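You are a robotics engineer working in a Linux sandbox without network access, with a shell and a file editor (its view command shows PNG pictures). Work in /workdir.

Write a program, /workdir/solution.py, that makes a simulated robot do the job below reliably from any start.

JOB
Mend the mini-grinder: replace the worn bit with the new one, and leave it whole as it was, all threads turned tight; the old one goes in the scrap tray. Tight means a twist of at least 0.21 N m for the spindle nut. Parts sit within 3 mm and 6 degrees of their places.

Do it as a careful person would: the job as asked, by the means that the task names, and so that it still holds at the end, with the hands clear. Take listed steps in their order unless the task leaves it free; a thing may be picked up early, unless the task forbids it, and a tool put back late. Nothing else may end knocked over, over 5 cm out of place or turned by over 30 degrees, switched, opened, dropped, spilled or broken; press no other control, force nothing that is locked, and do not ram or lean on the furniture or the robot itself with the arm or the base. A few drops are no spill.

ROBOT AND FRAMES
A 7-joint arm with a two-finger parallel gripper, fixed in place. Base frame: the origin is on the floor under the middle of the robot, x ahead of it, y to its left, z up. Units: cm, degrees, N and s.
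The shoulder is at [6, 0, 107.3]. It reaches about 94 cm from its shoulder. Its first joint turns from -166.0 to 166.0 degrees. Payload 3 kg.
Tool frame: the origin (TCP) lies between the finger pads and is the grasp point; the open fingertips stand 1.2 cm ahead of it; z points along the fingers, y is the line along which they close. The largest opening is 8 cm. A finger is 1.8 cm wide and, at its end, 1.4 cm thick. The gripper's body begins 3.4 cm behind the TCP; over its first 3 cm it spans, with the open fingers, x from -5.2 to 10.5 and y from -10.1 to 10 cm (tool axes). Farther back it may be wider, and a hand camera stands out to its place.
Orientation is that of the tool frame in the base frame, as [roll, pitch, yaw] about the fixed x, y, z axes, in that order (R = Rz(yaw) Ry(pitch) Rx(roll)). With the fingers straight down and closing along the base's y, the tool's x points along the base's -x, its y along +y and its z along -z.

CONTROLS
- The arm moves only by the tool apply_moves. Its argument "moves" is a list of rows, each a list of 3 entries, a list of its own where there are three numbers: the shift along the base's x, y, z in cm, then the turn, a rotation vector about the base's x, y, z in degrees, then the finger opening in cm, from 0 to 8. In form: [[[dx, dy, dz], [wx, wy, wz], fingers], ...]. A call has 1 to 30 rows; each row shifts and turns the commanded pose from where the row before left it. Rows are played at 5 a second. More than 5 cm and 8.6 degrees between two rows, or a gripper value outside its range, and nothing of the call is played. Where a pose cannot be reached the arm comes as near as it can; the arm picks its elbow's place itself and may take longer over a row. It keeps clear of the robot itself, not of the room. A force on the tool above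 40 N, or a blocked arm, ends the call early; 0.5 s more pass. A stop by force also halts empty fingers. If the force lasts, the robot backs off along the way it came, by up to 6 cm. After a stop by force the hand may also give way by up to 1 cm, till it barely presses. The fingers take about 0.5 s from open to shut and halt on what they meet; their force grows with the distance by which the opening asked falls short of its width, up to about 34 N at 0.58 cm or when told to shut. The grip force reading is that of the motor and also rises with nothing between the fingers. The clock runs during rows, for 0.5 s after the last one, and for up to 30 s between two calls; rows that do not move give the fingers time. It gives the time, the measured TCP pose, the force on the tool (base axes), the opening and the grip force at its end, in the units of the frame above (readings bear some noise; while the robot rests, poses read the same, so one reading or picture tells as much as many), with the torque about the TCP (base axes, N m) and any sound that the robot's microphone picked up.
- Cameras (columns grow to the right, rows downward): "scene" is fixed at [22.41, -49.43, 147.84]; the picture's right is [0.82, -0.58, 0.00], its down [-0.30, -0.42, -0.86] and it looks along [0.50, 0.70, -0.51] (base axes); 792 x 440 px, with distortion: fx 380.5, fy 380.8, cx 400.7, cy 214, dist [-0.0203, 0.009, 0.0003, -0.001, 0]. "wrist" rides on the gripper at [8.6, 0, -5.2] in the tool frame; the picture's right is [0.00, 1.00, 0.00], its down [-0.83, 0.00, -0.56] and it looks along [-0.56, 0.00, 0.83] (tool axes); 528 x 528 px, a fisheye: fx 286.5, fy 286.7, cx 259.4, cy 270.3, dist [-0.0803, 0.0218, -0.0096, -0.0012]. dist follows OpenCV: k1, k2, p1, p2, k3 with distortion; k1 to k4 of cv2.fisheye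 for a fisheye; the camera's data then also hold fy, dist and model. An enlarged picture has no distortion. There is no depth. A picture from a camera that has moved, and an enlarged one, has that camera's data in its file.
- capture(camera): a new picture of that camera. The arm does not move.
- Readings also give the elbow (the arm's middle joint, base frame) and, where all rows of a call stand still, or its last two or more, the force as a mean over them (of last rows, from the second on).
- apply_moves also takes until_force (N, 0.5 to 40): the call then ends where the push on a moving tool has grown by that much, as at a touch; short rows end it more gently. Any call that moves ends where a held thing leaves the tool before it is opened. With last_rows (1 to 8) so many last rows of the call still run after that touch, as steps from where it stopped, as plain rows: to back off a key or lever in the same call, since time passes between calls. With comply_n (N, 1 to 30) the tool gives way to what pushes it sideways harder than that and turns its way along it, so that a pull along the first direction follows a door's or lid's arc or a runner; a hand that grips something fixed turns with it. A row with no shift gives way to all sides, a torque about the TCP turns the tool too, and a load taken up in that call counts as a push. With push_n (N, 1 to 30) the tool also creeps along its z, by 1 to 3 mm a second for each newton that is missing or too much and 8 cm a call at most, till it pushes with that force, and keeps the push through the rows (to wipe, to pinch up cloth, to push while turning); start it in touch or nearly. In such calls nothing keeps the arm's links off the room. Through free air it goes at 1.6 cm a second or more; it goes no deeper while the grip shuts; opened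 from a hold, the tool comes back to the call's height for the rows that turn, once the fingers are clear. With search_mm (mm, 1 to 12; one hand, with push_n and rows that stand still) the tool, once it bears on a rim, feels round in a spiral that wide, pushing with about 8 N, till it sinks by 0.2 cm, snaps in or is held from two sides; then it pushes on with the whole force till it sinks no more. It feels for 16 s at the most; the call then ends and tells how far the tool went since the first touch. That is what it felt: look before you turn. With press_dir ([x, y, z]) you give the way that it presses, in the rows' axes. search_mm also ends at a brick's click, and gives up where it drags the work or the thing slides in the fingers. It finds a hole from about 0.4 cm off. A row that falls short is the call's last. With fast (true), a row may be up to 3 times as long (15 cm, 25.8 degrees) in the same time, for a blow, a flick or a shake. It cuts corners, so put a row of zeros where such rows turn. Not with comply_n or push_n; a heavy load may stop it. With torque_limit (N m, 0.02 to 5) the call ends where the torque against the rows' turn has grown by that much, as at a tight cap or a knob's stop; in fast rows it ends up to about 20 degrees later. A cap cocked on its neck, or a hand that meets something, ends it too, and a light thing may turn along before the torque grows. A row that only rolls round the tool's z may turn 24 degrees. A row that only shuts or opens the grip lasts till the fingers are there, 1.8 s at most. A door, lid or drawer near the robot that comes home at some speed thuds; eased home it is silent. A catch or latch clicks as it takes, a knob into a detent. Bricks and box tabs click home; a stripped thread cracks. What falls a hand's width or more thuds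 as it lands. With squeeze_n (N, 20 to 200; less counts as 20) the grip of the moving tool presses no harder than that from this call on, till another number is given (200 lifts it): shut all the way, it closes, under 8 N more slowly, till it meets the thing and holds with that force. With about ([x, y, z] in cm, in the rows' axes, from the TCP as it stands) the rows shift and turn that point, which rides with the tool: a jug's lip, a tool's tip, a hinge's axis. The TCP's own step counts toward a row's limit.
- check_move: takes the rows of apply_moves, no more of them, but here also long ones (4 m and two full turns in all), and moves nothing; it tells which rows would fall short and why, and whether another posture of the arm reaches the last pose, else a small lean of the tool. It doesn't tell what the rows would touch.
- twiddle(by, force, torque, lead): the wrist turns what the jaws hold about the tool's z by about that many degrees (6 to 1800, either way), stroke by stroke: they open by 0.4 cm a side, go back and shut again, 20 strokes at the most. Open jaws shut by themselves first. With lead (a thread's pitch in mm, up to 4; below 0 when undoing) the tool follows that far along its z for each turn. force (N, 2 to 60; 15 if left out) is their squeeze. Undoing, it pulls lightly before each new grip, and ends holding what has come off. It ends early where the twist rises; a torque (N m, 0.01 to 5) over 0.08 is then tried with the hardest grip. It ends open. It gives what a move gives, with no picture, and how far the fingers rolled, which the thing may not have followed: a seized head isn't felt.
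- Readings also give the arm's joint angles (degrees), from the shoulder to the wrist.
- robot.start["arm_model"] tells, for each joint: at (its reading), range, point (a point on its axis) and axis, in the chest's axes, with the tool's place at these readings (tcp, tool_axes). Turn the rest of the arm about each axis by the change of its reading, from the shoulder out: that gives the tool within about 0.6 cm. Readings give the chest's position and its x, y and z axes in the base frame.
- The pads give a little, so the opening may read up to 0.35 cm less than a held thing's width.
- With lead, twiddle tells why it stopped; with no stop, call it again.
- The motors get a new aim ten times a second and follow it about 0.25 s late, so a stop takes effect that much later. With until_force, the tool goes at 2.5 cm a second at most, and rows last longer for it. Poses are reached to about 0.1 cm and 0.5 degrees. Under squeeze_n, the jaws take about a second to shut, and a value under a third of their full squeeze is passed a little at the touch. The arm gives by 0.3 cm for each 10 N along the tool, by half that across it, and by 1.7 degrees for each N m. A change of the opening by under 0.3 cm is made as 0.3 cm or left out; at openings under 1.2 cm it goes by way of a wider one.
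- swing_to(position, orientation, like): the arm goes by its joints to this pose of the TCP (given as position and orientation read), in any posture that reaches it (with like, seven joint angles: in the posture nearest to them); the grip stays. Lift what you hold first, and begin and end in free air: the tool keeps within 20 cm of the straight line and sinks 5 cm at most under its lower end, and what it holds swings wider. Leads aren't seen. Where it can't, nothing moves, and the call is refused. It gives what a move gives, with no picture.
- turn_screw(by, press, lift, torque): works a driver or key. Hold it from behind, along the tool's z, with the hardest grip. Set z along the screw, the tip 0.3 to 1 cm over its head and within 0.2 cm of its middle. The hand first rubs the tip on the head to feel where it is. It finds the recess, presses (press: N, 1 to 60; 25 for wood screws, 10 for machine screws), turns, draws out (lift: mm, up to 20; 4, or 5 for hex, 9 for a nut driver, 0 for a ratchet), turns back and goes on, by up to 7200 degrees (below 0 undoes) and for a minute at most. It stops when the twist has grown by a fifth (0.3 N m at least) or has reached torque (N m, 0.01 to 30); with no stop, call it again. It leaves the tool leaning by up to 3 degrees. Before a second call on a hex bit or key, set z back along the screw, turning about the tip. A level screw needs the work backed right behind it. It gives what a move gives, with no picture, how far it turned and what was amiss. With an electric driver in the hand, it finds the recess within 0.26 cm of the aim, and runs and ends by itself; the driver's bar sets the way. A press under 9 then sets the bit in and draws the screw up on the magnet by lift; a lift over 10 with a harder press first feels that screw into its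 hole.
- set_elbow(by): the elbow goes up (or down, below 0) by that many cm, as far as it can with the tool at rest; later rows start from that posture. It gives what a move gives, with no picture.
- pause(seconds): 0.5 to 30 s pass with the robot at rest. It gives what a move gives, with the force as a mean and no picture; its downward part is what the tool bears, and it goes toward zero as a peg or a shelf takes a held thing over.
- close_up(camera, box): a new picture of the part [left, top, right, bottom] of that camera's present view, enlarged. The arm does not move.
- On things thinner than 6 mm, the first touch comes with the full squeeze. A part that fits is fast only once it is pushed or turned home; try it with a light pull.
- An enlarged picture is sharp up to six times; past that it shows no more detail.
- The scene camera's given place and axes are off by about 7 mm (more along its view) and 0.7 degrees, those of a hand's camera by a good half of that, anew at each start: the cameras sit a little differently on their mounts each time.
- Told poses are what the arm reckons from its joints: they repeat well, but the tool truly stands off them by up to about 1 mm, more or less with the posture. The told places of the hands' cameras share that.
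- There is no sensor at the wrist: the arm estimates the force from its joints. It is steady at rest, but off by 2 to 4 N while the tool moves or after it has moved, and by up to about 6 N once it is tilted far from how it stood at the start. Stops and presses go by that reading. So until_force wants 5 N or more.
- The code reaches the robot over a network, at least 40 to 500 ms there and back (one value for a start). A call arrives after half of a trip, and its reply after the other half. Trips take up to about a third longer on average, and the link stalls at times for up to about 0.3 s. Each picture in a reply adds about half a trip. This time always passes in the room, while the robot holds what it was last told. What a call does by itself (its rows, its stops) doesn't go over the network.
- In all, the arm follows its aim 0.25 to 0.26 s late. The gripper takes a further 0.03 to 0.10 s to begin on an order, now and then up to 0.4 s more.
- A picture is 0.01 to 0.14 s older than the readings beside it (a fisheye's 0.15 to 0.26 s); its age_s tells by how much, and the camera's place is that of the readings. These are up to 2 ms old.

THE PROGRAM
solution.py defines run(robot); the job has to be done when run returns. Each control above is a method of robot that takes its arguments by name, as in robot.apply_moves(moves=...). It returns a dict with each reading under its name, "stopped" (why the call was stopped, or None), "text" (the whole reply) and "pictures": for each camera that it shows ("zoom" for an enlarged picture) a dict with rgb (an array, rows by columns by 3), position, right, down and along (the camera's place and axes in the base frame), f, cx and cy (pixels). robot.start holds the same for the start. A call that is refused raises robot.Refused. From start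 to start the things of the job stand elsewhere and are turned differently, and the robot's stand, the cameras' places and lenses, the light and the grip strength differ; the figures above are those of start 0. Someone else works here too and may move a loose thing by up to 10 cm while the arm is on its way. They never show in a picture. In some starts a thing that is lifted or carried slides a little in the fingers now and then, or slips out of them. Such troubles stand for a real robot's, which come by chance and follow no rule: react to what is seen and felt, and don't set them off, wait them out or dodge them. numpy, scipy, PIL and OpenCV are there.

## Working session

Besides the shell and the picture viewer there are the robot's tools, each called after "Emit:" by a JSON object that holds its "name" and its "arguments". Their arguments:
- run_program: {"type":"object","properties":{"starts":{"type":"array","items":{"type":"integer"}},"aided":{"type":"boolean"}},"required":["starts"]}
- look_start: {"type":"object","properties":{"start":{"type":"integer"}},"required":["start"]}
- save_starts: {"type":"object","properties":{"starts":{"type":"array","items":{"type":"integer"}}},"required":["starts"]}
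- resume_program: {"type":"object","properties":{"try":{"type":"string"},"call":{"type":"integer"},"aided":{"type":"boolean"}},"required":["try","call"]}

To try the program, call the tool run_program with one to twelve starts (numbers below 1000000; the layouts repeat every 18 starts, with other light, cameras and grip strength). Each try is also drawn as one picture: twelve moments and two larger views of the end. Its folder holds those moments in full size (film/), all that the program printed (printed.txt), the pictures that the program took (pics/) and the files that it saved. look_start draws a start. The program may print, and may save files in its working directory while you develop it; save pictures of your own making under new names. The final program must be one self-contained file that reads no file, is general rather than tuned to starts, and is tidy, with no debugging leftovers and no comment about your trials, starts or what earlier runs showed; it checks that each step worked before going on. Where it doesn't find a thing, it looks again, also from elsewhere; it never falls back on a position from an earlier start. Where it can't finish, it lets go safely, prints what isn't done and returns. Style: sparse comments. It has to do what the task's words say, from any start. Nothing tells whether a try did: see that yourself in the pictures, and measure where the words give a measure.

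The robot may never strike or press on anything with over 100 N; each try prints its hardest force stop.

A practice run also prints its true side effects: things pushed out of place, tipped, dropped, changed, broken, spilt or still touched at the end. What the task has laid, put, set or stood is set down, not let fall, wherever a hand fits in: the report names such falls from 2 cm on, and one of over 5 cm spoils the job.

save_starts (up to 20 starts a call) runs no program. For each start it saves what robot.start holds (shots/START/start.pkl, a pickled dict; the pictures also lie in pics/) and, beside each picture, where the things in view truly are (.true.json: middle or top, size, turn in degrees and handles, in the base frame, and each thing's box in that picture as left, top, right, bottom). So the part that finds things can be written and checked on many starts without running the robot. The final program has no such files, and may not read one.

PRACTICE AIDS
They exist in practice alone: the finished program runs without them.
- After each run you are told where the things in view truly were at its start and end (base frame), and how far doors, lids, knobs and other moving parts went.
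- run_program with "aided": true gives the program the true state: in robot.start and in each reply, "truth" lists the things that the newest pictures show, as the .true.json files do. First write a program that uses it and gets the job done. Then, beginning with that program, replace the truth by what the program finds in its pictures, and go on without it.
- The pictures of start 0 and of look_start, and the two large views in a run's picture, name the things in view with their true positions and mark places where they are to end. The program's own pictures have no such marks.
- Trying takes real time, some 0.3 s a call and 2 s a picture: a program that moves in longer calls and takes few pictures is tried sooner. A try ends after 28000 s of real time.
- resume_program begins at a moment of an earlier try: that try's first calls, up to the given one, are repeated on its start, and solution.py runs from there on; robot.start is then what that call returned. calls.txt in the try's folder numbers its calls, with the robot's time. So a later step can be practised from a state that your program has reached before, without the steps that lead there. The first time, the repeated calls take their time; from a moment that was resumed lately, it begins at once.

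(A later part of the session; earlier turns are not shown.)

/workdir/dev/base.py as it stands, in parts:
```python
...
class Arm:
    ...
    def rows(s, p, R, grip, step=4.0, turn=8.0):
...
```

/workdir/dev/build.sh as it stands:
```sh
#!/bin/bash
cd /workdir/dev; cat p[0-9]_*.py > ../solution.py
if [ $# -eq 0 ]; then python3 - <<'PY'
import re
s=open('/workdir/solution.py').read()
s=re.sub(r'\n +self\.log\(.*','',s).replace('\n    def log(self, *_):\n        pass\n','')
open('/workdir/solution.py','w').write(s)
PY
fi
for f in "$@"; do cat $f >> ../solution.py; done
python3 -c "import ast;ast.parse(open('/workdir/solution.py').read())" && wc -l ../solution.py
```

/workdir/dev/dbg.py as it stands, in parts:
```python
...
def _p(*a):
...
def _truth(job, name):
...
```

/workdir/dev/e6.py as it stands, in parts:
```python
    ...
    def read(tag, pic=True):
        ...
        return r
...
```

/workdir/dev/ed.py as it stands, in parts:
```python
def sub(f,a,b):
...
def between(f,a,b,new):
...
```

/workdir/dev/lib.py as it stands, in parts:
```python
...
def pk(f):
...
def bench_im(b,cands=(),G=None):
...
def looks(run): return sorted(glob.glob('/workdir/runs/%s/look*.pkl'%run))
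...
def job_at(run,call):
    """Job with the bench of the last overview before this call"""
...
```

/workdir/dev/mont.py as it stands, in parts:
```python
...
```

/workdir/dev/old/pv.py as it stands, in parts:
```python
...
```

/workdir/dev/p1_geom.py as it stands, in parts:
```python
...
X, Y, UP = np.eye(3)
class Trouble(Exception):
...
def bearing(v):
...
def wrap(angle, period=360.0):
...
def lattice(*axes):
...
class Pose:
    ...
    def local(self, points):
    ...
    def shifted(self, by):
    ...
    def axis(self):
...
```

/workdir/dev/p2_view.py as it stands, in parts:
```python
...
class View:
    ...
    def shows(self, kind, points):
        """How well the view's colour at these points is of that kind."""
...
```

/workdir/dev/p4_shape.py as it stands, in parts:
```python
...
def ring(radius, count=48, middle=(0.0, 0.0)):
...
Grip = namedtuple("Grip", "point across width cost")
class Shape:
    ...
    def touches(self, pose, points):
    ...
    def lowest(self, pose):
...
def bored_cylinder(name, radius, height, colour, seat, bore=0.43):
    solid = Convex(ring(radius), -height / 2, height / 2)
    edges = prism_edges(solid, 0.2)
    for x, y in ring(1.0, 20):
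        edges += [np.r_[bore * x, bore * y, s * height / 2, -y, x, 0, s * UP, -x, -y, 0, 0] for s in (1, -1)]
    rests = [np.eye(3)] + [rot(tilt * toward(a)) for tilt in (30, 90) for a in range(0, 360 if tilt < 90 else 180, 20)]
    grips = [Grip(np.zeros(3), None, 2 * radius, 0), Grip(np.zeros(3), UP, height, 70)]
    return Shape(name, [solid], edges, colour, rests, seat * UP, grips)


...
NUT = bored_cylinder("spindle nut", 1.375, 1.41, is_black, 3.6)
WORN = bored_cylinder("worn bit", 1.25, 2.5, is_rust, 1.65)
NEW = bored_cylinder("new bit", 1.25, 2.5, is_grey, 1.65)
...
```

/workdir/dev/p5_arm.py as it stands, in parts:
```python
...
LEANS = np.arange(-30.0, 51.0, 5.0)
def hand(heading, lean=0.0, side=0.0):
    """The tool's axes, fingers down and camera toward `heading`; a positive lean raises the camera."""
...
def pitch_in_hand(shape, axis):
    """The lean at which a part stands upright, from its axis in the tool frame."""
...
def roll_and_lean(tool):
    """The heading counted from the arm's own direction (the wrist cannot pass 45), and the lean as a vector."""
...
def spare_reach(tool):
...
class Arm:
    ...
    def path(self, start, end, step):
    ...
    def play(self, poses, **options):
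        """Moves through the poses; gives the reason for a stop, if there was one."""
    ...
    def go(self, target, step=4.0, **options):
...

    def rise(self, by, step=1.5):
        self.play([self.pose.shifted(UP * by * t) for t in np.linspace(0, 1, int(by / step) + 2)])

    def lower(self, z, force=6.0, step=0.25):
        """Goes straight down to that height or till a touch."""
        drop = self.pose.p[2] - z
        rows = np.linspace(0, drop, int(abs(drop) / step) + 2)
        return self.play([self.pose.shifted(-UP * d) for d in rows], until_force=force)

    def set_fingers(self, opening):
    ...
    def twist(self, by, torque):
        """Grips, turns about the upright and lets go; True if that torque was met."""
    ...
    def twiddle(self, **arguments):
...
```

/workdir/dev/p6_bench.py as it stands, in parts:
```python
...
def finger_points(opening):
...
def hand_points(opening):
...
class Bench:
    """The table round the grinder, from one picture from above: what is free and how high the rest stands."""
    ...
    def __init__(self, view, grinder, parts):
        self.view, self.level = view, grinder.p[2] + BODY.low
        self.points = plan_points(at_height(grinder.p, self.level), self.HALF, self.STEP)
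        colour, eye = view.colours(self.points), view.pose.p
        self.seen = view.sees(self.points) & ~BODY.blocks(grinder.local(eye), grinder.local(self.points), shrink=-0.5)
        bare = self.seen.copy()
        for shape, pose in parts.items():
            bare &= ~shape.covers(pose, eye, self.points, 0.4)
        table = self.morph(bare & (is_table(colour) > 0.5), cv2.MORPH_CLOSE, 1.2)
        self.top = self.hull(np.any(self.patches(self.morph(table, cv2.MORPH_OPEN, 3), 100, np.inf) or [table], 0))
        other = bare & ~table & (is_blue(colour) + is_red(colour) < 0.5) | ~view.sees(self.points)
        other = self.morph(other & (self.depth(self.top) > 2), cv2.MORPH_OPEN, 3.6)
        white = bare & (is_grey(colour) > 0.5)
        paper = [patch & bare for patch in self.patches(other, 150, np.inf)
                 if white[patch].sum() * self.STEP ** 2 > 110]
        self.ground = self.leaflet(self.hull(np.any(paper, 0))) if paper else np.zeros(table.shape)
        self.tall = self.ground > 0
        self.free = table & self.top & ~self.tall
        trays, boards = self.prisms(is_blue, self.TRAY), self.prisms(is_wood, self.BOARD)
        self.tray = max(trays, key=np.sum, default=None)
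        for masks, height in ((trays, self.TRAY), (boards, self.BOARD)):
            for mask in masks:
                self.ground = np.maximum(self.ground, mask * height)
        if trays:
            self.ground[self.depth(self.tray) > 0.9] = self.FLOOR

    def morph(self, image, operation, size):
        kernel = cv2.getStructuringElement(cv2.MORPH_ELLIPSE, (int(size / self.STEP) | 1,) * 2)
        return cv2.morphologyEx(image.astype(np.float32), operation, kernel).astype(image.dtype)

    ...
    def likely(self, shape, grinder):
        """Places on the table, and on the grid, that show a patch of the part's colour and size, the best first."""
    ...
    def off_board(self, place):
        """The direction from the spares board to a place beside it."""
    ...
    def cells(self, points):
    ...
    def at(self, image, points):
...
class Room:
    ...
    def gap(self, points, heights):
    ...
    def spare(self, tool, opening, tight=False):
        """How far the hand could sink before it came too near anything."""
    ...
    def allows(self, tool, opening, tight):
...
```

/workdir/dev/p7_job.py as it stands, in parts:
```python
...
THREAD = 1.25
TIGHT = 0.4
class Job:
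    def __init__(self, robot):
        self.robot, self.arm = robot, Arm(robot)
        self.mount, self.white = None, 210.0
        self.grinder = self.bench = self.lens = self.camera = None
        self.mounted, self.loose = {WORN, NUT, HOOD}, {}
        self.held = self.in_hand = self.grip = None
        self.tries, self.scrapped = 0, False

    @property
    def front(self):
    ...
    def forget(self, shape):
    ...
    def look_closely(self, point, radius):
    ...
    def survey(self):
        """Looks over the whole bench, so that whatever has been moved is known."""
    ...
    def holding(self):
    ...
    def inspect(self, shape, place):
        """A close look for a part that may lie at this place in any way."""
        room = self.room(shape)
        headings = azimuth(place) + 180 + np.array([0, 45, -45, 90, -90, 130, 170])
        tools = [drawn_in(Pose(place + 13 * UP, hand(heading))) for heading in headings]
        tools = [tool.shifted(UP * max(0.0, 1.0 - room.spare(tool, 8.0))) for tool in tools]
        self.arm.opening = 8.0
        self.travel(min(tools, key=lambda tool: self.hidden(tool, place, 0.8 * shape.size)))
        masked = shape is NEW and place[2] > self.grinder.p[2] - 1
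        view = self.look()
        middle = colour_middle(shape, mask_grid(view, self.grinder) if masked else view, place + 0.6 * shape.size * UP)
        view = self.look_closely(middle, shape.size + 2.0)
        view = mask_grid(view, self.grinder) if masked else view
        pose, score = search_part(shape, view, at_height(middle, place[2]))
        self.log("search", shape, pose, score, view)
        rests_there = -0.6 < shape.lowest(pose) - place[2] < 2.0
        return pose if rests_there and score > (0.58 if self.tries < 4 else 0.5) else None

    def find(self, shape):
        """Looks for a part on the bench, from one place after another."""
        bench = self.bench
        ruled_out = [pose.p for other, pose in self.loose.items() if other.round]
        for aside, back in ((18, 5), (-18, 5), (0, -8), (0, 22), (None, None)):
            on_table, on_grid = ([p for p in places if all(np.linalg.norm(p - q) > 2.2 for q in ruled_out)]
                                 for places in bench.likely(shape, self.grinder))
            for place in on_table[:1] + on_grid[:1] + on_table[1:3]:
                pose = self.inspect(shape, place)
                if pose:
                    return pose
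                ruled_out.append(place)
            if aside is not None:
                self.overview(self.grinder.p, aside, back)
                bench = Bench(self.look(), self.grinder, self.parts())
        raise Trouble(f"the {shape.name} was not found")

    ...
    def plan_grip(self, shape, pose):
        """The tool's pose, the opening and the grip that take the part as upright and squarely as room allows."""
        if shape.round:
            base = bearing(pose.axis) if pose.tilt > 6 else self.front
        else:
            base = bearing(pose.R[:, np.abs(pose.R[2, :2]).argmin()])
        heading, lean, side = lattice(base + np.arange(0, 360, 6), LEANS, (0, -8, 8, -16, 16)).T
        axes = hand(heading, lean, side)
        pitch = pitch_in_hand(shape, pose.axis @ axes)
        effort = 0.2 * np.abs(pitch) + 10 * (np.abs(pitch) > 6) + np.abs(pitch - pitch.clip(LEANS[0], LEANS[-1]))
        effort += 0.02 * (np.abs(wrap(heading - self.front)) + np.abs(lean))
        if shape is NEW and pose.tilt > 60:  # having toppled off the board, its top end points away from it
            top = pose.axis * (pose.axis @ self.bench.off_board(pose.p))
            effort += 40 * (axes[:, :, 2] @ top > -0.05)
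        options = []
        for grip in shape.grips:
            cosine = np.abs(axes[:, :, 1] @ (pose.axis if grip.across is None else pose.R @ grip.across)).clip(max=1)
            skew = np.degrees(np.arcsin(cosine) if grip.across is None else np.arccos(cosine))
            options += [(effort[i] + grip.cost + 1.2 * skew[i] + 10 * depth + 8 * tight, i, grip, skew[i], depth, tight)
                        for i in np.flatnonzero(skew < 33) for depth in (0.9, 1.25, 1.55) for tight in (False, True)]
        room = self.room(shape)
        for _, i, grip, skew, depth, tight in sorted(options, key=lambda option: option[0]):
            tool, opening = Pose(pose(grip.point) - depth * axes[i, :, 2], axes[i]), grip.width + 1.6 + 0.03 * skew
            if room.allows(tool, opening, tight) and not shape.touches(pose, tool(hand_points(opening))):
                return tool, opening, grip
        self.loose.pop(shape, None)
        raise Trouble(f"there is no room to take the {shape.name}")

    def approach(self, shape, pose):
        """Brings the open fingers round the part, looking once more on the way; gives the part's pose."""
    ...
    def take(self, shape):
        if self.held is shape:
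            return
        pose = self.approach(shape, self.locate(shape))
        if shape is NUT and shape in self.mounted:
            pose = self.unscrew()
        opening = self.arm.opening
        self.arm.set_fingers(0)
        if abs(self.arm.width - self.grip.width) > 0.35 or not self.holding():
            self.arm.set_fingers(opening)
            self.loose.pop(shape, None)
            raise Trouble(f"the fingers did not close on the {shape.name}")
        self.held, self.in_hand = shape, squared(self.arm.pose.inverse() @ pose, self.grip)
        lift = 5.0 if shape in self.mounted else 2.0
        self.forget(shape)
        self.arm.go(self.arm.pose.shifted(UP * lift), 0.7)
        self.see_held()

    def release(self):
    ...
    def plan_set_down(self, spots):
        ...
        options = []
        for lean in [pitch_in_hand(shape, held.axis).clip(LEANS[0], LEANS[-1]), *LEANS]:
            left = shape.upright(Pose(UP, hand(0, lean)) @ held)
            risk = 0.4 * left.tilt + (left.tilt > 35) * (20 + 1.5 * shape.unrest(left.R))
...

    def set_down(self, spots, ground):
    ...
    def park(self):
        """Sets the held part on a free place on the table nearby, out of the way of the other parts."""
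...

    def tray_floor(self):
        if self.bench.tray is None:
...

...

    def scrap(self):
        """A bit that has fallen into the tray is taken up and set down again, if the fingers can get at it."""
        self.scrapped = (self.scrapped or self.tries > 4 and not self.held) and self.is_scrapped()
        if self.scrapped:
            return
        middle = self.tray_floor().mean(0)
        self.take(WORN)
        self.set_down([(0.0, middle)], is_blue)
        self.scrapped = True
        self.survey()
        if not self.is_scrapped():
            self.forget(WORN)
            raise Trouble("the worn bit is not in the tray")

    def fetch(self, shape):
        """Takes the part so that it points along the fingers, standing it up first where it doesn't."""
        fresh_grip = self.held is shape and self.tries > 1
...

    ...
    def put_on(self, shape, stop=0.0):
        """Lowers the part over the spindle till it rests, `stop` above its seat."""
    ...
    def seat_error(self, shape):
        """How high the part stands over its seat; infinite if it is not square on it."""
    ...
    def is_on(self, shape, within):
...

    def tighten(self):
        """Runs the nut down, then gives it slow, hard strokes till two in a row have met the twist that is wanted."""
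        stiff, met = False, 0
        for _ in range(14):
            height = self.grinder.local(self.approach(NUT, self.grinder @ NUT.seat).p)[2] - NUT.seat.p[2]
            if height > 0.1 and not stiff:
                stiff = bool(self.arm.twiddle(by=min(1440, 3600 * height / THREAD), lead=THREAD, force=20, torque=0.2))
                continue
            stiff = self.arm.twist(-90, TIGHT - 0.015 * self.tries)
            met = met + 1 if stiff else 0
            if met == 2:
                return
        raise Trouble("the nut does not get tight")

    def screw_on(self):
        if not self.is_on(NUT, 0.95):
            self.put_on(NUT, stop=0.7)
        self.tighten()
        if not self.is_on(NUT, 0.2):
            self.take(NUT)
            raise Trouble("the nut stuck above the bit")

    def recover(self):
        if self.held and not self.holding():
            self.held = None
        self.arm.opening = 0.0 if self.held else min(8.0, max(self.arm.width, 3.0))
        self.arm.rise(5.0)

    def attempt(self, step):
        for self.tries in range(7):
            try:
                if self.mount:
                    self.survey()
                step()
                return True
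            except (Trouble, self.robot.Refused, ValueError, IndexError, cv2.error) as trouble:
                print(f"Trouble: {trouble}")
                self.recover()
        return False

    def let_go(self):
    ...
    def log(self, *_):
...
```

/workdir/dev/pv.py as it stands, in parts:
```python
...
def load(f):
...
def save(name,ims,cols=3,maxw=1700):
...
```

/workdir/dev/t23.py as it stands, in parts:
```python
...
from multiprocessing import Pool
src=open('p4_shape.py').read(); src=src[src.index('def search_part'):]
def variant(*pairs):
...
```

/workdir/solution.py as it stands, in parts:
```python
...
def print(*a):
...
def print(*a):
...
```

```bash
cd /workdir/dev; grep -E " c(8[0-9]|9[0-9]|1[0-2][0-9]) " ../runs/025_start71/log.txt | cut -c1-330; sed -n 100,122p ../runs/025_start71/calls.txt | tr '\n' ';'; python3 mont.py 025_start71:8,9,10,11
```

```text
287 c80 DROP spindle nut at [  2.55 -19.47   1.5 ]
287 c80 Trouble: injected
296 c88 #7 search spindle nut [63.42 15.41 73.7 ] tilt 0 s0.81 err [0.12 0.11 0.  ]
305 c95 #8 see worn bit [63.39 34.63 82.27] tilt 0 s0.71 err [-0.01  0.03  0.17]
312 c99 Trouble: a move fell short
317 c103 grinder shift [0.33 2.01 0.09] -1.7
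324 c110 #9 search worn bit [84.51 20.72 74.16] tilt 88 s0.15 
328 c115 #10 search worn bit [63.83 36.76 82.23] tilt 0 s0.88 err [0.13 0.06 0.13]
333 c118 grinder shift [ 0.01  0.1  -0.08] 0.1
333 c119 #11 see worn bit [63.74 36.76 82.28] tilt 0 s0.72 err [0.04 0.06 0.18]
341 c125 #12 held worn bit [-0.18  0.04  0.98] ax [-0.   -0.01 -1.  ] s1.00 err [0.01 0.19 0.1 ]
347 c128 DROP worn bit at [-25.94   2.32   0.19]
347 c128 Trouble: injected
348 c129 joints apply_moves [20.7, 23.6, 31.6, 127.3, -21.8, 34.3, -10.6] [38.7, 43.81, 85.3]
100 313.4 s apply_moves;101 315.6 s apply_moves;102 316.8 s pause;103 316.9 s capture;104 318.1 s apply_moves;105 319.2 s pause;106 319.3 s capture;107 322.4 s apply_moves;108 323.5 s pause;109 323.6 s capture;110 323.8 s close_up;111 325.5 s apply_moves;112 327.3 s apply_moves;113 328.4 s pause;114 328.5 s capture;115 328.7 s close_up;116 331.8 s apply_moves;117 332.9 s pause;118 333.0 s capture;119 333.3 s close_up;120 334.4 s apply_moves;121 336.2 s apply_moves;122 337.6 s apply_moves;
```

View /workdir/pics/m.png

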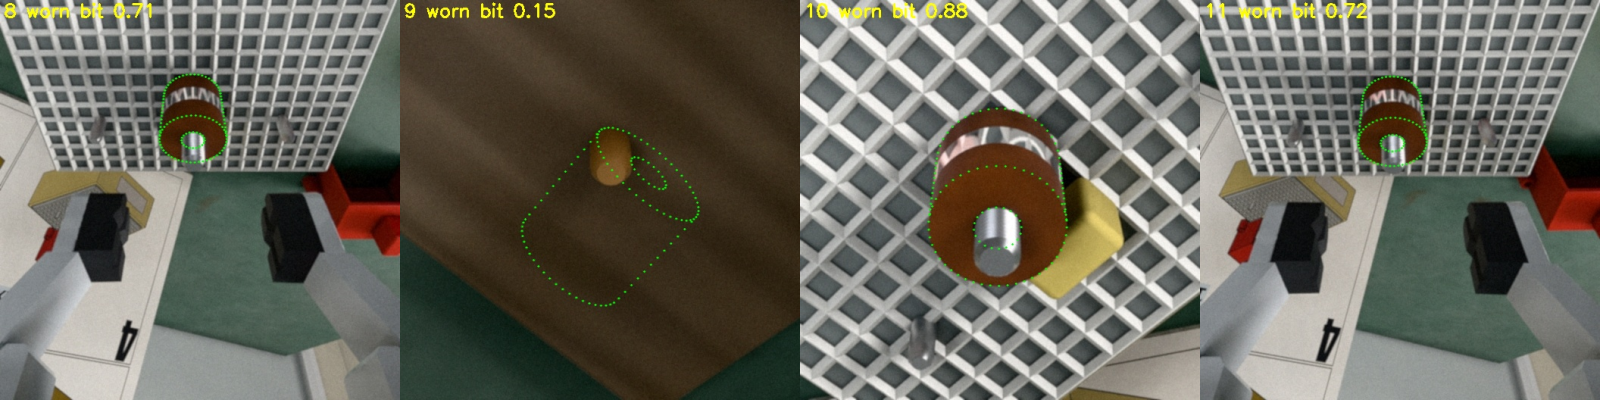

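```bash
cd /workdir/dev; cat > e10.py <<'EOF'

def run(robot):
    s = robot.start; print(s['position'], s['orientation'], s['width'], s['contact_force'], s['ft_torque'], s['joint angles'])
    r = robot.apply_moves(moves=[[[0, 0, .625], [0, 0, 0], 0]] * 8); print(r['text'])
    robot.capture(camera='wrist'); robot.capture(camera='scene')
EOF
cp e10.py ../solution.py
```

```text
(no output)
```

Emit:
{"name": "resume_program", "arguments": {"try": "025_start71", "call": 98}}

```text
start 71: the program ran to its end; ended at 312 s after 3 calls; force stops 0; side effects: mini grinder is still touched; picture: runs/026_start71/film.png
truly, at the start (base frame, cm): mini-grinder middle [63.0, 32.2, 78.8], turned -9.0 degrees; new bit middle [75.7, 15.7, 74.2], turned 76.0 degrees; splash hood middle [63.5, 35.3, 83.9], turned -9.0 degrees; spindle nut middle [63.4, 34.6, 84.1], turned -9.0 degrees; worn bit middle [63.4, 34.6, 82.1], turned -9.0 degrees; mini scrap top [38.4, 44.1, 73.4], turned -56.0 degrees
truly, at the end (base frame, cm): mini-grinder middle [63.1, 33.8, 81.0], turned -11.0 degrees; new bit middle [75.7, 15.7, 74.2], turned 76.0 degrees; splash hood middle [50.2, 52.7, 76.3], turned -9.0 degrees; spindle nut middle [63.3, 15.3, 73.7], turned -13.0 degrees; worn bit middle [63.4, 35.1, 84.9], turned -10.0 degrees; mini scrap top [38.4, 44.1, 73.4], turned -56.0 degrees; grinder leaflet middle [87.4, 42.4, 86.3], turned -43.0 degrees; spares board middle [82.8, 20.2, 74.0], turned -31.0 degrees; scrap tray middle [38.4, 44.1, 74.4], turned -56.0 degrees
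[63.36, 34.61, 83.17] [-179.6, 0.0, -99.5] 2.46 [0.1, -1.2, 1.2] [-0.17, -0.07, 0.18] [12.8, 41.0, 20.5, 98.6, -19.7, 43.6, -37.5]
clock: 312.0
position: [63.37, 34.6, 87.44]
orientation: [-179.9, 0.0, -99.4]
contact_force: [0.1, -1.5, -21.9]
ft_torque: [0.07, -0.01, -0.04]
width: 0.7
gripper_force: 45.5
joint angles: [11.8, 36.7, 22.0, 98.9, -17.8, 47.8, -38.7]
elbow: [29.89, 8.09, 128.11]
joints allow a turn about the tool's z of: [200.0, -190.0]
chest position: [0.03, 0.01, 107.3]
chest axes: [[1.0, 0.0, -0.0004], [0.0, 1.0, -0.0002], [0.0004, 0.0002, 1.0]]
```

```bash
cd /workdir/dev; python3 tl.py 025_start74:470-545; cat > t20.py <<'EOF'
from lib import *
ims=[]
j=job_at('025_start73',132); ims.append(bench_im(j.bench,[np.array([50.3,48.1,74])]))
j=job_at('025_start74',90); ims.append(bench_im(j.bench,j.bench.likely(NUT,j.grinder)[0][:5]))
j=job_at('025_start74',485); ims.append(bench_im(j.bench))
j=job_at('025_start74',522); ims.append(bench_im(j.bench))
save('m2',ims,4,1700)
import re
L=open('/workdir/runs/025_start74/log.txt').read().split('\n')
last=None
for f in sorted(glob.glob('/workdir/runs/025_start74/look*.pkl')):
    d=pickle.load(open(f,'rb')); t=[t['centre'] for t in d['truth'] or [] if t['name']=='mini scrap' or t['name']=='scrap tray']
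    t=t and t[0]
    if t and t!=last: print(f[-7:-4],t); last=t
EOF
python3 t20.py
```

```text
== 025_start74
c471 lowered new bit 2.38
c472 apply_moves [44.31, 36.09, 83.08] ['the tool went since the first touch: [0.05, 0.1, -0.01]', 'stopped in
c473 felt new bit -0.05
c479 #74 see new bit [44.27 36.12 82.33] tilt 1 s0.84 err [-0.03 0.02 0.23]
c479 seat new bit [-0.04 0.04 0.11] 0.52
c486 #75 see nut [14.06 35.65 75.31] tilt 74 s0.00 err [-10.24 -6.05 1.21]
c490 #76 search nut [13.36 33.78 76.3 ] tilt 77 s0.64 err [-10.94 -7.92 2.2 ]
c495 the fingers did not close on the nut
c504 #77 search nut [24.4 41.96 74.05] tilt 28 s0.69 err [ 0.1 0.26 -0.05]
c507 #78 see nut [25.04 41.95 73.87] tilt 24 s0.12 err [ 0.74 0.25 -0.23]
c512 #79 search nut [24.33 42.06 73.91] tilt 29 s0.64 err [ 0.03 0.36 -0.19]
c516 the fingers met something on the way to the nut
c525 #80 see nut [23.49 41.47 74.44] tilt 15 s0.08 err [-0.81 -0.23 0.34]
c530 #81 search nut [24.26 41.77 74.09] tilt 1 s0.61 err [-0.04 0.07 -0.01]
c538 #82 held nut [-0.11 -0.11 0.38] ax [-0.37 0.07 -0.93] s0.12 err [ 0.07 -0.31 0.52]
c541 DROP nut at [-9.51 -7.24 6.65]Traceback (most recent call last):
  File "/workdir/dev/t20.py", line 12, in <module>
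    d=pickle.load(open(f,'rb')); t=[t['centre'] for t in d['truth'] or [] if t['name']=='mini scrap' or t['name']=='scrap tray']
                                    ~^^^^^^^^^^
KeyError: 'centre'
```

View /workdir/pics/m2.png

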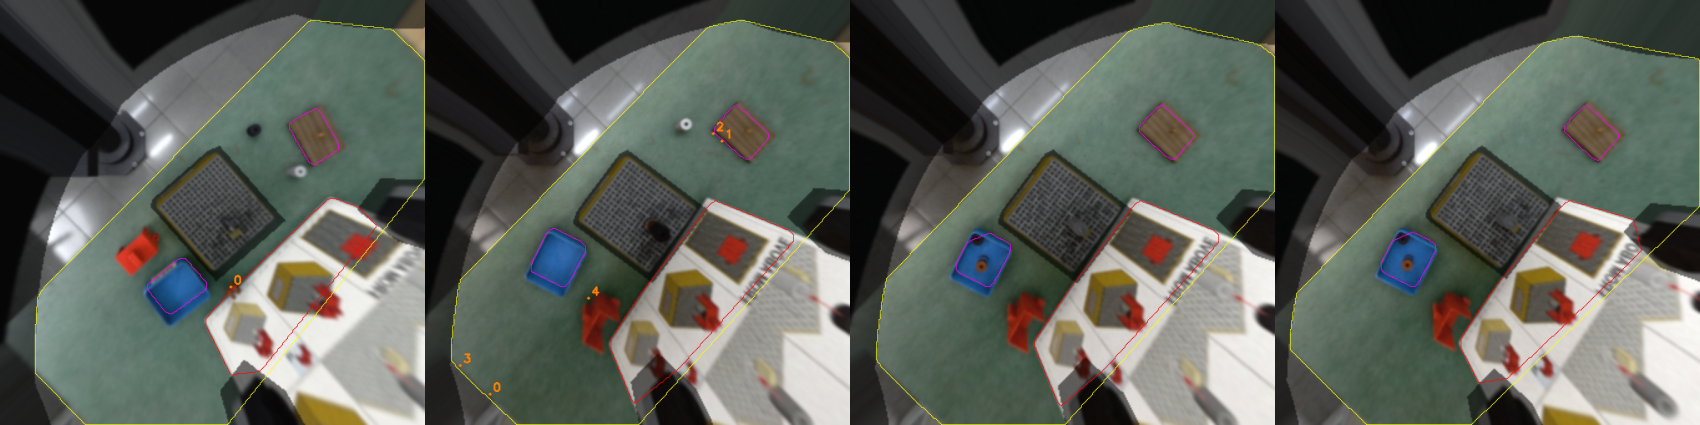

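```bash
cd /workdir/dev; grep -E "search" ../runs/025_start74/log.txt | awk '{for(i=1;i<=NF;i++) if($i ~ /^s0\./ && substr($i,2)+0>0.45) print}' | cut -c1-90 | head -20; python3 mont.py 025_start74:7,8,76,77,79,81,82 025_start73:14
```

```text
45 c34 #1 search new bit [54.86 15.69 74.33] tilt 0 s0.94 err [-0.04 -0.01  0.13]
83 c59 #4 search splash hood [34.94 59.61 75.61] tilt 90 s0.84 err [0.12 0.02 0.11]
306 c93 #8 search spindle nut [44.33 36.2  84.84] tilt 1 s0.81 err [0.03 0.1  0.04]
341 c117 #12 search spindle nut [44.32 36.22 84.84] tilt 0 s0.86 err [0.02 0.12 0.04]
374 c140 #16 search spindle nut [44.31 36.17 84.81] tilt 0 s0.86 err [0.01 0.07 0.01]
429 c175 #23 search spindle nut [10.32 39.13 74.28] tilt 15 s0.49 
450 c189 #25 search spindle nut [44.34 36.21 84.84] tilt 0 s0.84 err [0.04 0.11 0.04]
486 c211 #29 search spindle nut [44.34 36.15 84.82] tilt 0 s0.87 err [0.04 0.05 0.02]
562 c259 #38 search spindle nut [44.31 36.2  84.83] tilt 0 s0.71 err [0.01 0.1  0.03]
600 c280 #42 search spindle nut [44.28 36.17 84.83] tilt 1 s0.82 err [-0.02  0.07  0.03]
636 c303 #46 search spindle nut [44.35 36.23 84.81] tilt 1 s0.83 err [0.05 0.13 0.01]
679 c332 #51 search spindle nut [10.64 82.26 76.09] tilt 89 s0.47 
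718 c357 #56 search spindle nut [14.32 35.23 75.31] tilt 74 s0.63 err [-29.98  -0.87  -9.4
756 c381 #59 search worn bit [25.12 47.44 74.43] tilt 7 s0.72 err [ 0.12  0.34 -0.17]
835 c434 #66 search new bit [47.2  30.47 81.94] tilt 0 s0.55 err [-0.    0.07  0.14]
841 c439 #67 search new bit [60.93 34.33 75.96] tilt 87 s0.53 err [13.73  3.93 -5.84]
870 c455 #70 search new bit [47.21 30.4  81.94] tilt 0 s0.59 err [0.01 0.   0.14]
922 c490 #76 search spindle nut [13.36 33.78 76.3 ] tilt 77 s0.64 err [-10.94  -7.92   2.2
945 c504 #77 search spindle nut [24.4  41.96 74.05] tilt 28 s0.69 err [ 0.1   0.26 -0.05]
957 c512 #79 search spindle nut [24.33 42.06 73.91] tilt 29 s0.64 err [ 0.03  0.36 -0.19]
```

View /workdir/pics/m.png

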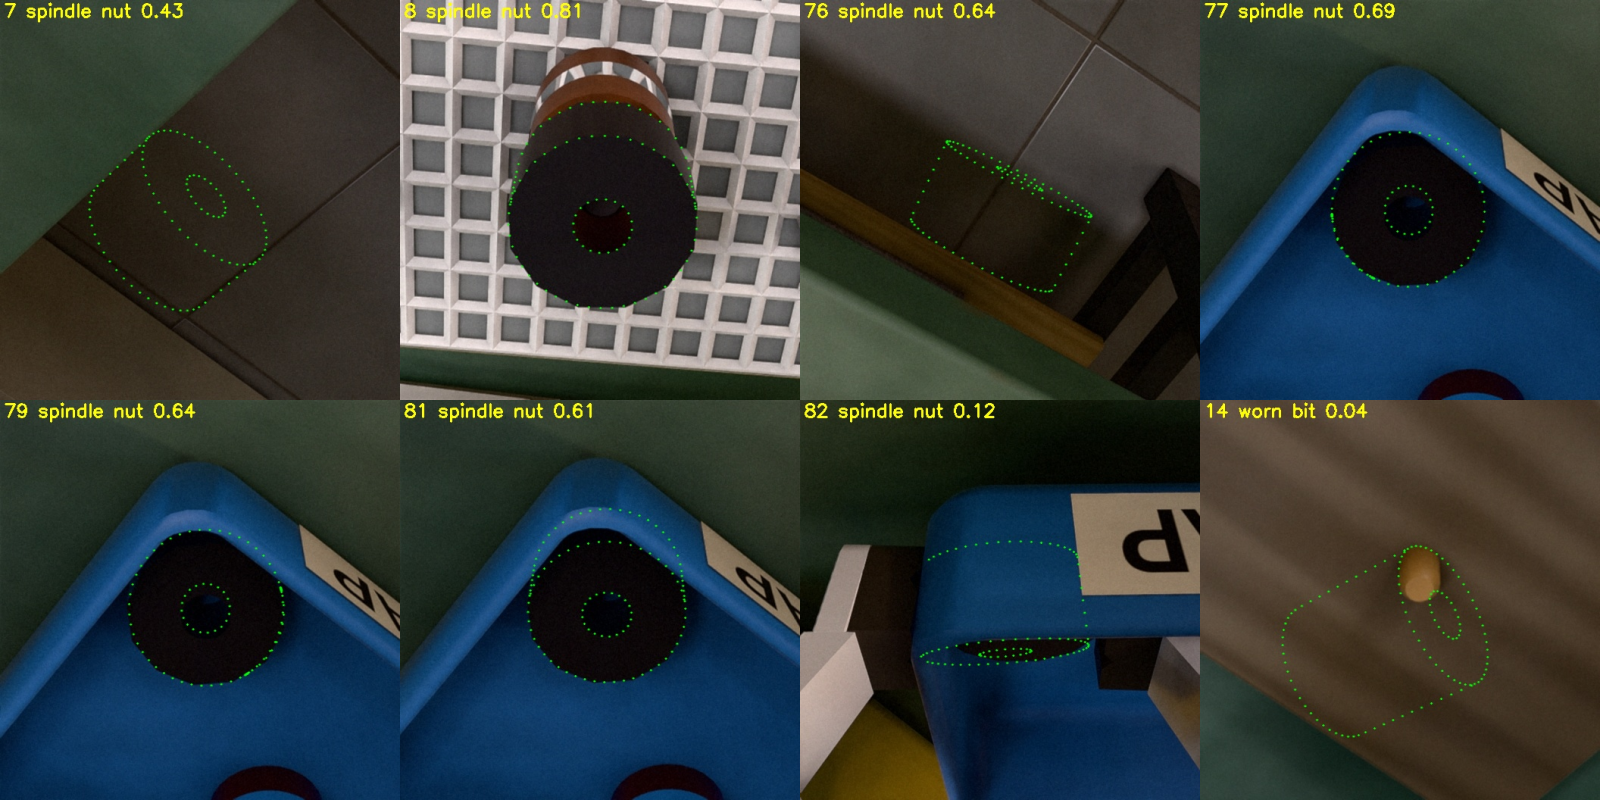

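```bash
cd /workdir/dev; cat > t24.py <<'EOF'
from lib import *
import re
L=open('/workdir/runs/025_start73/log.txt').read().split('\n'); print([l for l in L if 'search worn' in l][:3])
n=[int(re.search(r'#(\d+)',l)[1]) for l in L if 'search worn' in l and re.search(r's0\.[6-9]',l)][0]
v,d=pk('025_start73/fit%03d'%n); p=d['pose']; j=job_at('025_start73',132); G=j.grinder; S=WORN
print(G.local(p.p),p.axis@G.R)
room=j.room(S); base=bearing(p.axis)
c=j.bench.cells(p.p); print((room.exact[c[1]-12:c[1]+13:2,c[0]-12:c[0]+13:2]-j.bench.level).round(1))
heading, lean, side = lattice(base + np.arange(0, 360, 6), LEANS, (0, -8, 8, -16, 16)).T
axes=hand(heading,lean,side); rows=[]
for gi,grip in enumerate(S.grips):
    cosine=np.abs(axes[:,:,1]@p.axis).clip(max=1); skew=np.degrees(np.arcsin(cosine) if grip.across is None else np.arccos(cosine))
    for i in np.flatnonzero(skew<33):
        for depth in (.9,1.25,1.55):
            t=Pose(p.p-depth*axes[i,:,2],axes[i]); op=grip.width+1.6+.03*skew[i]
            rows.append((gi,wrap(heading[i]-j.front),lean[i],side[i],skew[i],depth,spare_reach(t),room.spare(t,op,True),roll_and_lean(t)[0],room.gap(t(finger_points(op)),room.exact)))
R=np.array(rows); ok=(R[:,8]>85)&(R[:,8]<368)
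m=np.minimum(R[:,6]-.7,R[:,7]); R=R[ok][np.argsort(-m[ok])]; print(R[:6].round(1))
lk,_=pk(sorted(f for f in looks('025_start73') if int(f[-7:-4])<=132)[-1])
save('m',[lk.rgb,v.rgb],2,1100)
EOF
python3 t24.py
```

```text
['408 c132 #13 search worn bit [50.28 48.33 74.16] tilt 90 s0.85 err [-0.02  0.23 -0.14]', '426 c141 #14 search worn bit [70.86 11.44 76.69] tilt 78 s0.04 ', '436 c147 #15 search worn bit [31.29 35.56 73.92] tilt 84 s0.03 err [-19.01 -12.54  -0.38]']
[-8.521 16.624 -6.476] [-0.987  0.163  0.008]
[[ 0.   0.   0.   0.   0.   0.   0.   0.   0.   0.   0.   0.   0. ]
 [ 0.   0.   0.   0.   0.   0.   0.   0.   0.   0.   0.   0.   0. ]
 [ 0.   0.   0.   0.   0.   0.   0.   0.   0.   0.   0.   0.   1.3]
 [ 0.   0.   0.   0.   0.   0.   0.   0.   0.   0.   0.   1.3  2.2]
 [ 0.   0.   0.   0.   0.   0.   0.   0.   0.   0.   1.3  2.2  3.1]
 [ 0.   0.   0.   0.   0.   0.   0.   0.   0.   1.3  2.2  3.2  4.1]
 [ 0.   0.   0.   0.   0.   0.   0.   0.   1.3  2.3  3.2  4.1  5. ]
 [ 0.   0.   0.   0.   0.   0.   0.   1.4  2.3  3.2  4.1  5.1  6. ]
 [ 0.   0.   0.   0.   0.   0.   1.4  2.3  3.2  4.1  5.1  6.   6.9]
 [ 0.   0.   0.   0.   0.   1.4  2.3  3.2  4.2  5.1  6.   6.9  7.9]
 [ 0.   0.   0.   0.   1.4  2.3  3.3  4.2  5.1  6.   7.   7.9  8.8]
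 [ 0.   0.   0.   1.4  2.4  3.3  4.2  5.1  6.1  7.   7.9  8.8  9.7]
 [ 0.   0.   1.5  2.4  3.3  4.2  5.2  6.1  7.   7.9  8.8  9.8 10.7]]
[[   1.   170.6   40.    -8.     8.3    1.6   22.2   -1.2  348.5   -0.9]
 [   1.   -21.4  -20.    -8.    11.6    1.6   20.3   -1.4  161.2   -1.2]
 [   1.  -177.4   35.   -16.    13.7    1.2   21.7   -1.4  358.4   -1.2]
 [   1.  -177.4   35.   -16.    13.7    1.6   22.    -1.4  358.4   -0.5]
 [   1.   164.6   35.     0.     6.     1.6   22.    -1.4  345.6   -0.5]
 [   1.   176.6   40.   -16.    13.4    1.6   22.1   -1.5  351.5   -1.3]]
```

View /workdir/pics/m.png

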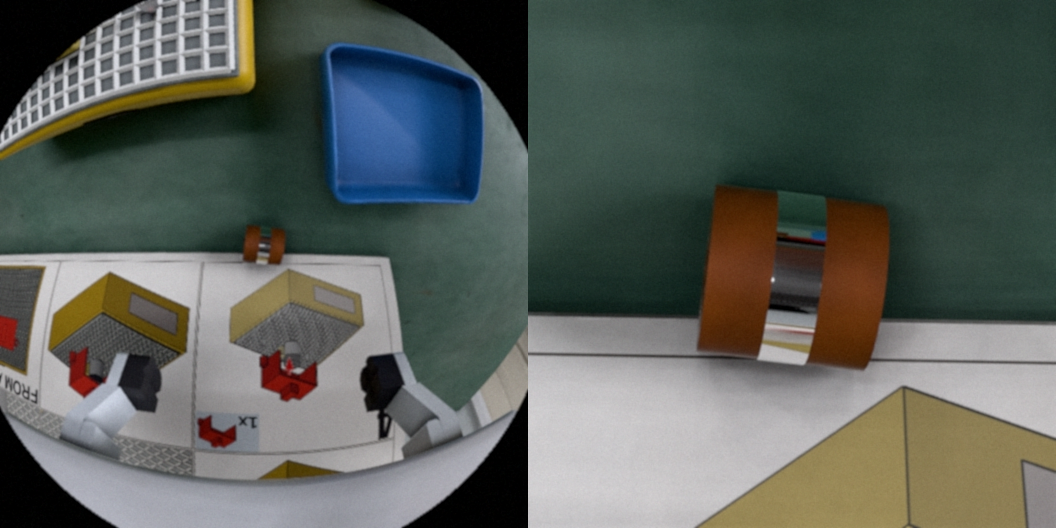

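```bash
cd /workdir/dev; cp -r . /tmp/dev_backup_0340; cat > /tmp/e.py <<'EOF'
import sys; sys.path.insert(0,'/workdir/dev')
from ed import *
J='p7_job.py'
sub('p4_shape.py','''Grip(np.zeros(3), UP, height, 70)]
''','''Grip(np.zeros(3), UP, height, 70)]
    grips += [Grip(np.r_[point, 0], UP, height, 95) for point in ring(0.65 * radius, 6)]
''')
between('p5_arm.py','    def rise(','    def lower','''    def rise(self, by, step=1.5, **options):
        return self.play([self.pose.shifted(UP * by * t) for t in np.linspace(0, 1, int(by / step) + 2)], **options)

''')
sub(J,'''        self.tries, self.scrapped = 0, False
''','''        self.tries, self.scrapped = 0, False
        self.tipping, self.nut_top = False, np.zeros(3)
''')
sub(J,'''        rests_there = -0.6 < shape.lowest(pose) - place[2] < 2.0
''','''        by_spindle = np.linalg.norm(self.grinder.local(pose.p)[:2]) < shape.size
        rests_there = -0.6 < shape.lowest(pose) - place[2] < (4.5 if by_spindle else 2.0)
        rests_there &= self.bench.at(self.bench.top, pose.p)
''')
sub(J,'''    def find(self, shape):
''','''    def in_tray(self, shape):
        """The place in the scrap tray that shows the part's colour, in a list that is empty if none does."""
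        floor = self.bench.tray_floor
        if not len(floor):
            return []
        weight = self.look_closely(floor.mean(0), 7.0).shows(shape.colour, floor + shape.size * UP)
        return [weight @ floor / weight.sum()] if weight.sum() * Bench.STEP ** 2 > 1.0 else []

    def find(self, shape):
''')
between(J,'            on_table, on_grid = (','                pose = self.inspect(shape, place)','''            on_table, on_grid, in_tray = ([p for p in places if all(np.linalg.norm(p - q) > 2.2 for q in ruled_out)]
                                          for places in (*bench.likely(shape, self.grinder), self.in_tray(shape)))
            for place in on_table[:1] + on_grid[:1] + in_tray + on_table[1:3]:
''')
between('p6_bench.py','        self.tray = max(','    def morph','''        for masks, height in ((trays, self.TRAY), (boards, self.BOARD)):
            for mask in masks:
                self.ground = np.maximum(self.ground, mask * height)
        tray = max(trays, key=np.sum, default=np.zeros_like(table))
        self.ground[self.depth(tray) > 0.9] = self.FLOOR
        self.tray_floor = self.points[tray] + self.FLOOR * UP

''')
between(J,'    def tray_floor','    def fetch','''    def scrap(self):
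        """A bit that has fallen into the tray is taken up and set down again, if the fingers can get at it."""
        if not len(self.bench.tray_floor):
            raise Trouble("the scrap tray was not found")
        self.scrapped = (self.scrapped or self.tries > 4 and not self.held) and bool(self.in_tray(WORN))
        if self.scrapped:
            return
        self.take(WORN)
        self.set_down([(0.0, self.bench.tray_floor.mean(0))], is_blue)
        self.scrapped = True
        self.survey()
        if not self.in_tray(WORN):
            self.forget(WORN)
            raise Trouble("the worn bit is not in the tray")

''')
sub(J,'''        pitch = pitch_in_hand(shape, pose.axis @ axes)
''','''        pitch = pitch_in_hand(shape, pose.axis @ axes) - self.tipping * LEANS[0]
''')
between(J,'        if shape is NEW and pose.tilt > 60:','            effort += 40','''        if shape in (NEW, NUT) and pose.tilt > 60:  # a bit that topples off the board points its top away from it
            top = pose.axis * (pose.axis @ (self.nut_top if shape is NUT else self.bench.off_board(pose.p)))
''')
sub(J,'''            if room.allows(tool, opening, tight) and not shape.touches(pose, tool(hand_points(opening))):
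                return tool, opening, grip
''','''            if room.allows(tool, opening, tight) and not shape.touches(pose, tool(hand_points(opening))):
                if shape in self.mounted or room.spare(tool, grip.width, tight) > -0.2:
                    return tool, opening, grip
''')
sub(J,'''        self.arm.go(self.arm.pose.shifted(UP * lift), 0.7)
''','''        if self.arm.rise(lift, 0.5, until_force=12):
            self.release()
            raise Trouble(f"the {shape.name} did not come up with the fingers")
''')
sub(J,'''        for lean in [pitch_in_hand(shape, held.axis).clip(LEANS[0], LEANS[-1]), *LEANS]:
''','''        for lean in LEANS[-1:] if self.tipping else [pitch_in_hand(shape, held.axis).clip(*LEANS[[0, -1]]), *LEANS]:
''')
between(J,'    def tighten','    def attempt','''    def tighten(self):
        """Runs the nut down, then gives it slow, hard strokes; True once two in a row have met the wanted twist."""
        stiff, met = False, 0
        for stroke in range(14):
            height = self.grinder.local(self.approach(NUT, self.grinder @ NUT.seat).p)[2] - NUT.seat.p[2]
            if height > 0.1 and not stiff:
                stiff = bool(self.arm.twiddle(by=min(1440, 3600 * height / THREAD), lead=THREAD, force=20, torque=0.2))
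                continue
            stiff = self.arm.twist(-90, TIGHT if stroke < 10 else 0.8 * TIGHT)
            met = met + 1 if stiff else 0
            if met == 2:
                return True
        return False

    def tip_nut(self):
        """Sets the nut on its edge, so that its underside comes up when it is next stood up."""
        self.take(NUT)
        self.park()
        self.survey()
        self.tipping = True
        self.take(NUT)
        underside = -UP @ self.arm.pose.R
        self.park()
        self.nut_top = self.arm.pose.R @ underside

    def screw_on(self):
        if not self.is_on(NUT, 0.95):
            self.put_on(NUT, stop=0.7)
            if self.seat_error(NUT) < 0.3:
                self.tip_nut()
                raise Trouble("the nut did not catch the thread that way up")
        if not (self.tighten() and self.is_on(NUT, 0.2)):
            self.take(NUT)
            raise Trouble("the nut does not get tight on the bit")

    def recover(self):
        self.tipping = False
        if self.held and not self.holding():
            self.held = None
        if not self.held:
            self.arm.set_fingers(max(self.arm.width, 3.0))
        self.arm.rise(5.0)

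''')
EOF
python3 /tmp/e.py; grep -n "\.tray\b" p*.py; cat > e11.py <<'EOF'

# ---- purposely turn the nut over after it is off; drop it back on the spindle first
_run3 = run
_to = Job.take_off
_st = {}
def _to2(self, shape):
    if shape is NUT and not _st.get('dropped'):
        _st['dropped'] = True
        self.take(NUT); self.arm.go(self.arm.pose.shifted(-UP * 3.5), 1.0); self.release(); self.arm.rise(5); _p('DROP on spindle')
        raise Trouble('injected')
    _to(self, shape)
    if shape is NUT and not _st.get('flipped'):
        _st['flipped'] = True
        self.survey(); self.tip_nut(); self.tipping = False; self.survey(); _p('TIPPED', _truth(self, 'spindle nut'))
        self.fetch(NUT); self.park(); self.survey(); _p('FLIPPED', _truth(self, 'spindle nut'))
Job.take_off = _to2
def print(*a):
    _p(*a)
    if not str(a[0]).startswith('Trouble'): _b.print(*[str(x)[:60] for x in a])
EOF
./build.sh dbg.py e11.py
```

```text
1603 ../solution.py
```

Emit:
{"name": "run_program", "arguments": {"starts": [79,80,81,82], "aided": true}}

```text
start 79: the program ran to its end; ended at 1038 s after 413 calls; force stops 0; side effects: none; picture: runs/027_start79/film.png
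truly, at the start (base frame, cm): mini-grinder middle [50.4, 47.0, 78.8], turned -54.0 degrees; new bit middle [67.5, 37.7, 75.2], turned 62.0 degrees; splash hood middle [52.9, 48.9, 83.9], turned -54.0 degrees; spindle nut middle [52.3, 48.4, 84.1], turned -54.0 degrees; worn bit middle [52.3, 48.4, 82.1], turned -54.0 degrees; mini scrap top [32.6, 66.8, 73.4], turned -51.0 degrees; spares board middle [64.7, 37.6, 74.0], turned -56.0 degrees
truly, at the end (base frame, cm): mini-grinder middle [50.5, 47.0, 78.8], turned -52.0 degrees; new bit middle [52.3, 48.5, 82.1], turned 98.0 degrees; splash hood middle [52.9, 49.0, 83.9], turned -52.0 degrees; spindle nut middle [52.3, 48.5, 84.1], turned -12.0 degrees; worn bit middle [32.6, 66.6, 74.6], turned -52.0 degrees; mini scrap top [32.6, 66.8, 73.4], turned -51.0 degrees; spares board middle [64.7, 37.6, 74.0], turned -56.0 degrees; scrap tray middle [32.6, 66.8, 74.4], turned -51.0 degrees
Done.

start 80: the program ran to its end; ended at 1108 s after 517 calls; force stops 0; side effects: none; picture: runs/027_start80/film.png
truly, at the start (base frame, cm): mini-grinder middle [42.6, 38.2, 78.8], turned -27.0 degrees; new bit middle [63.6, 36.6, 74.2], turned 46.0 degrees; splash hood middle [44.0, 41.0, 83.9], turned -27.0 degrees; spindle nut middle [43.7, 40.4, 84.1], turned -27.0 degrees; worn bit middle [43.7, 40.4, 82.1], turned -27.0 degrees; mini scrap top [33.0, 61.9, 73.4], turned -45.0 degrees; spares board middle [56.3, 20.1, 74.0], turned -26.0 degrees; grinder leaflet middle [69.1, 51.7, 86.3], turned -46.0 degrees; scrap tray middle [33.0, 61.9, 74.4], turned -45.0 degrees
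truly, at the end (base frame, cm): mini-grinder middle [42.5, 38.3, 78.8], turned -27.0 degrees; new bit middle [43.6, 40.5, 82.1], turned -129.0 degrees; splash hood middle [43.9, 41.1, 83.9], turned -27.0 degrees; worn bit middle [32.8, 61.7, 74.6], turned -27.0 degrees; mini scrap top [33.0, 61.9, 73.4], turned -45.0 degrees; spares board middle [56.3, 20.1, 74.0], turned -26.0 degrees; grinder leaflet middle [69.1, 51.7, 86.3], turned -46.0 degrees; scrap tray middle [33.0, 61.9, 74.4], turned -45.0 degrees
Done.

start 81: the program ran to its end; ended at 1061 s after 348 calls; force stops 0; side effects: none; picture: runs/027_start81/film.png
truly, at the start (base frame, cm): mini-grinder middle [59.1, 46.1, 78.8], turned -39.0 degrees; new bit middle [75.4, 29.8, 75.2], turned 31.0 degrees; splash hood middle [61.1, 48.5, 83.9], turned -39.0 degrees; spindle nut middle [60.6, 48.0, 84.1], turned -39.0 degrees; worn bit middle [60.6, 48.0, 82.1], turned -39.0 degrees; mini scrap top [43.9, 61.9, 73.4], turned -36.0 degrees; scrap tray middle [43.9, 61.9, 74.4], turned -36.0 degrees
truly, at the end (base frame, cm): mini-grinder middle [59.2, 47.0, 78.8], turned -32.0 degrees; new bit middle [60.5, 49.0, 82.1], turned 33.0 degrees; splash hood middle [60.9, 49.6, 83.9], turned -32.0 degrees; spindle nut middle [60.5, 49.0, 84.1], turned -125.0 degrees; worn bit middle [43.8, 61.7, 74.6], turned -33.0 degrees; mini scrap top [43.9, 61.9, 73.4], turned -36.0 degrees; grinder leaflet middle [72.8, 68.4, 86.3], turned -45.0 degrees; scrap tray middle [43.9, 61.9, 74.4], turned -36.0 degrees; spares board middle [72.7, 25.0, 74.0], turned -11.0 degrees
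Done.

start 82: the program ran to its end; ended at 867 s after 470 calls; force stops 0; side effects: none; picture: runs/027_start82/film.png
truly, at the start (base frame, cm): mini-grinder middle [51.8, 52.1, 78.8], turned -12.0 degrees; new bit middle [69.4, 45.6, 74.2], turned 46.0 degrees; splash hood middle [52.4, 55.2, 83.9], turned -12.0 degrees; spindle nut middle [52.3, 54.5, 84.1], turned -12.0 degrees; worn bit middle [52.3, 54.5, 82.1], turned -12.0 degrees; mini scrap top [43.0, 76.9, 73.4], turned -50.0 degrees
truly, at the end (base frame, cm): mini-grinder middle [51.8, 52.1, 78.8], turned -11.0 degrees; new bit middle [69.4, 45.6, 74.2], turned 46.0 degrees; splash hood middle [34.9, 60.0, 76.3], turned -12.0 degrees; spindle nut middle [77.9, 26.1, 74.4], turned -147.0 degrees; worn bit middle [52.3, 54.5, 82.1], turned -11.0 degrees; mini scrap top [43.0, 76.9, 73.4], turned -50.0 degrees; spares board middle [64.0, 30.7, 74.0], turned -62.0 degrees
Not done: take the nut off; put the worn bit in the scrap tray; fit th
```

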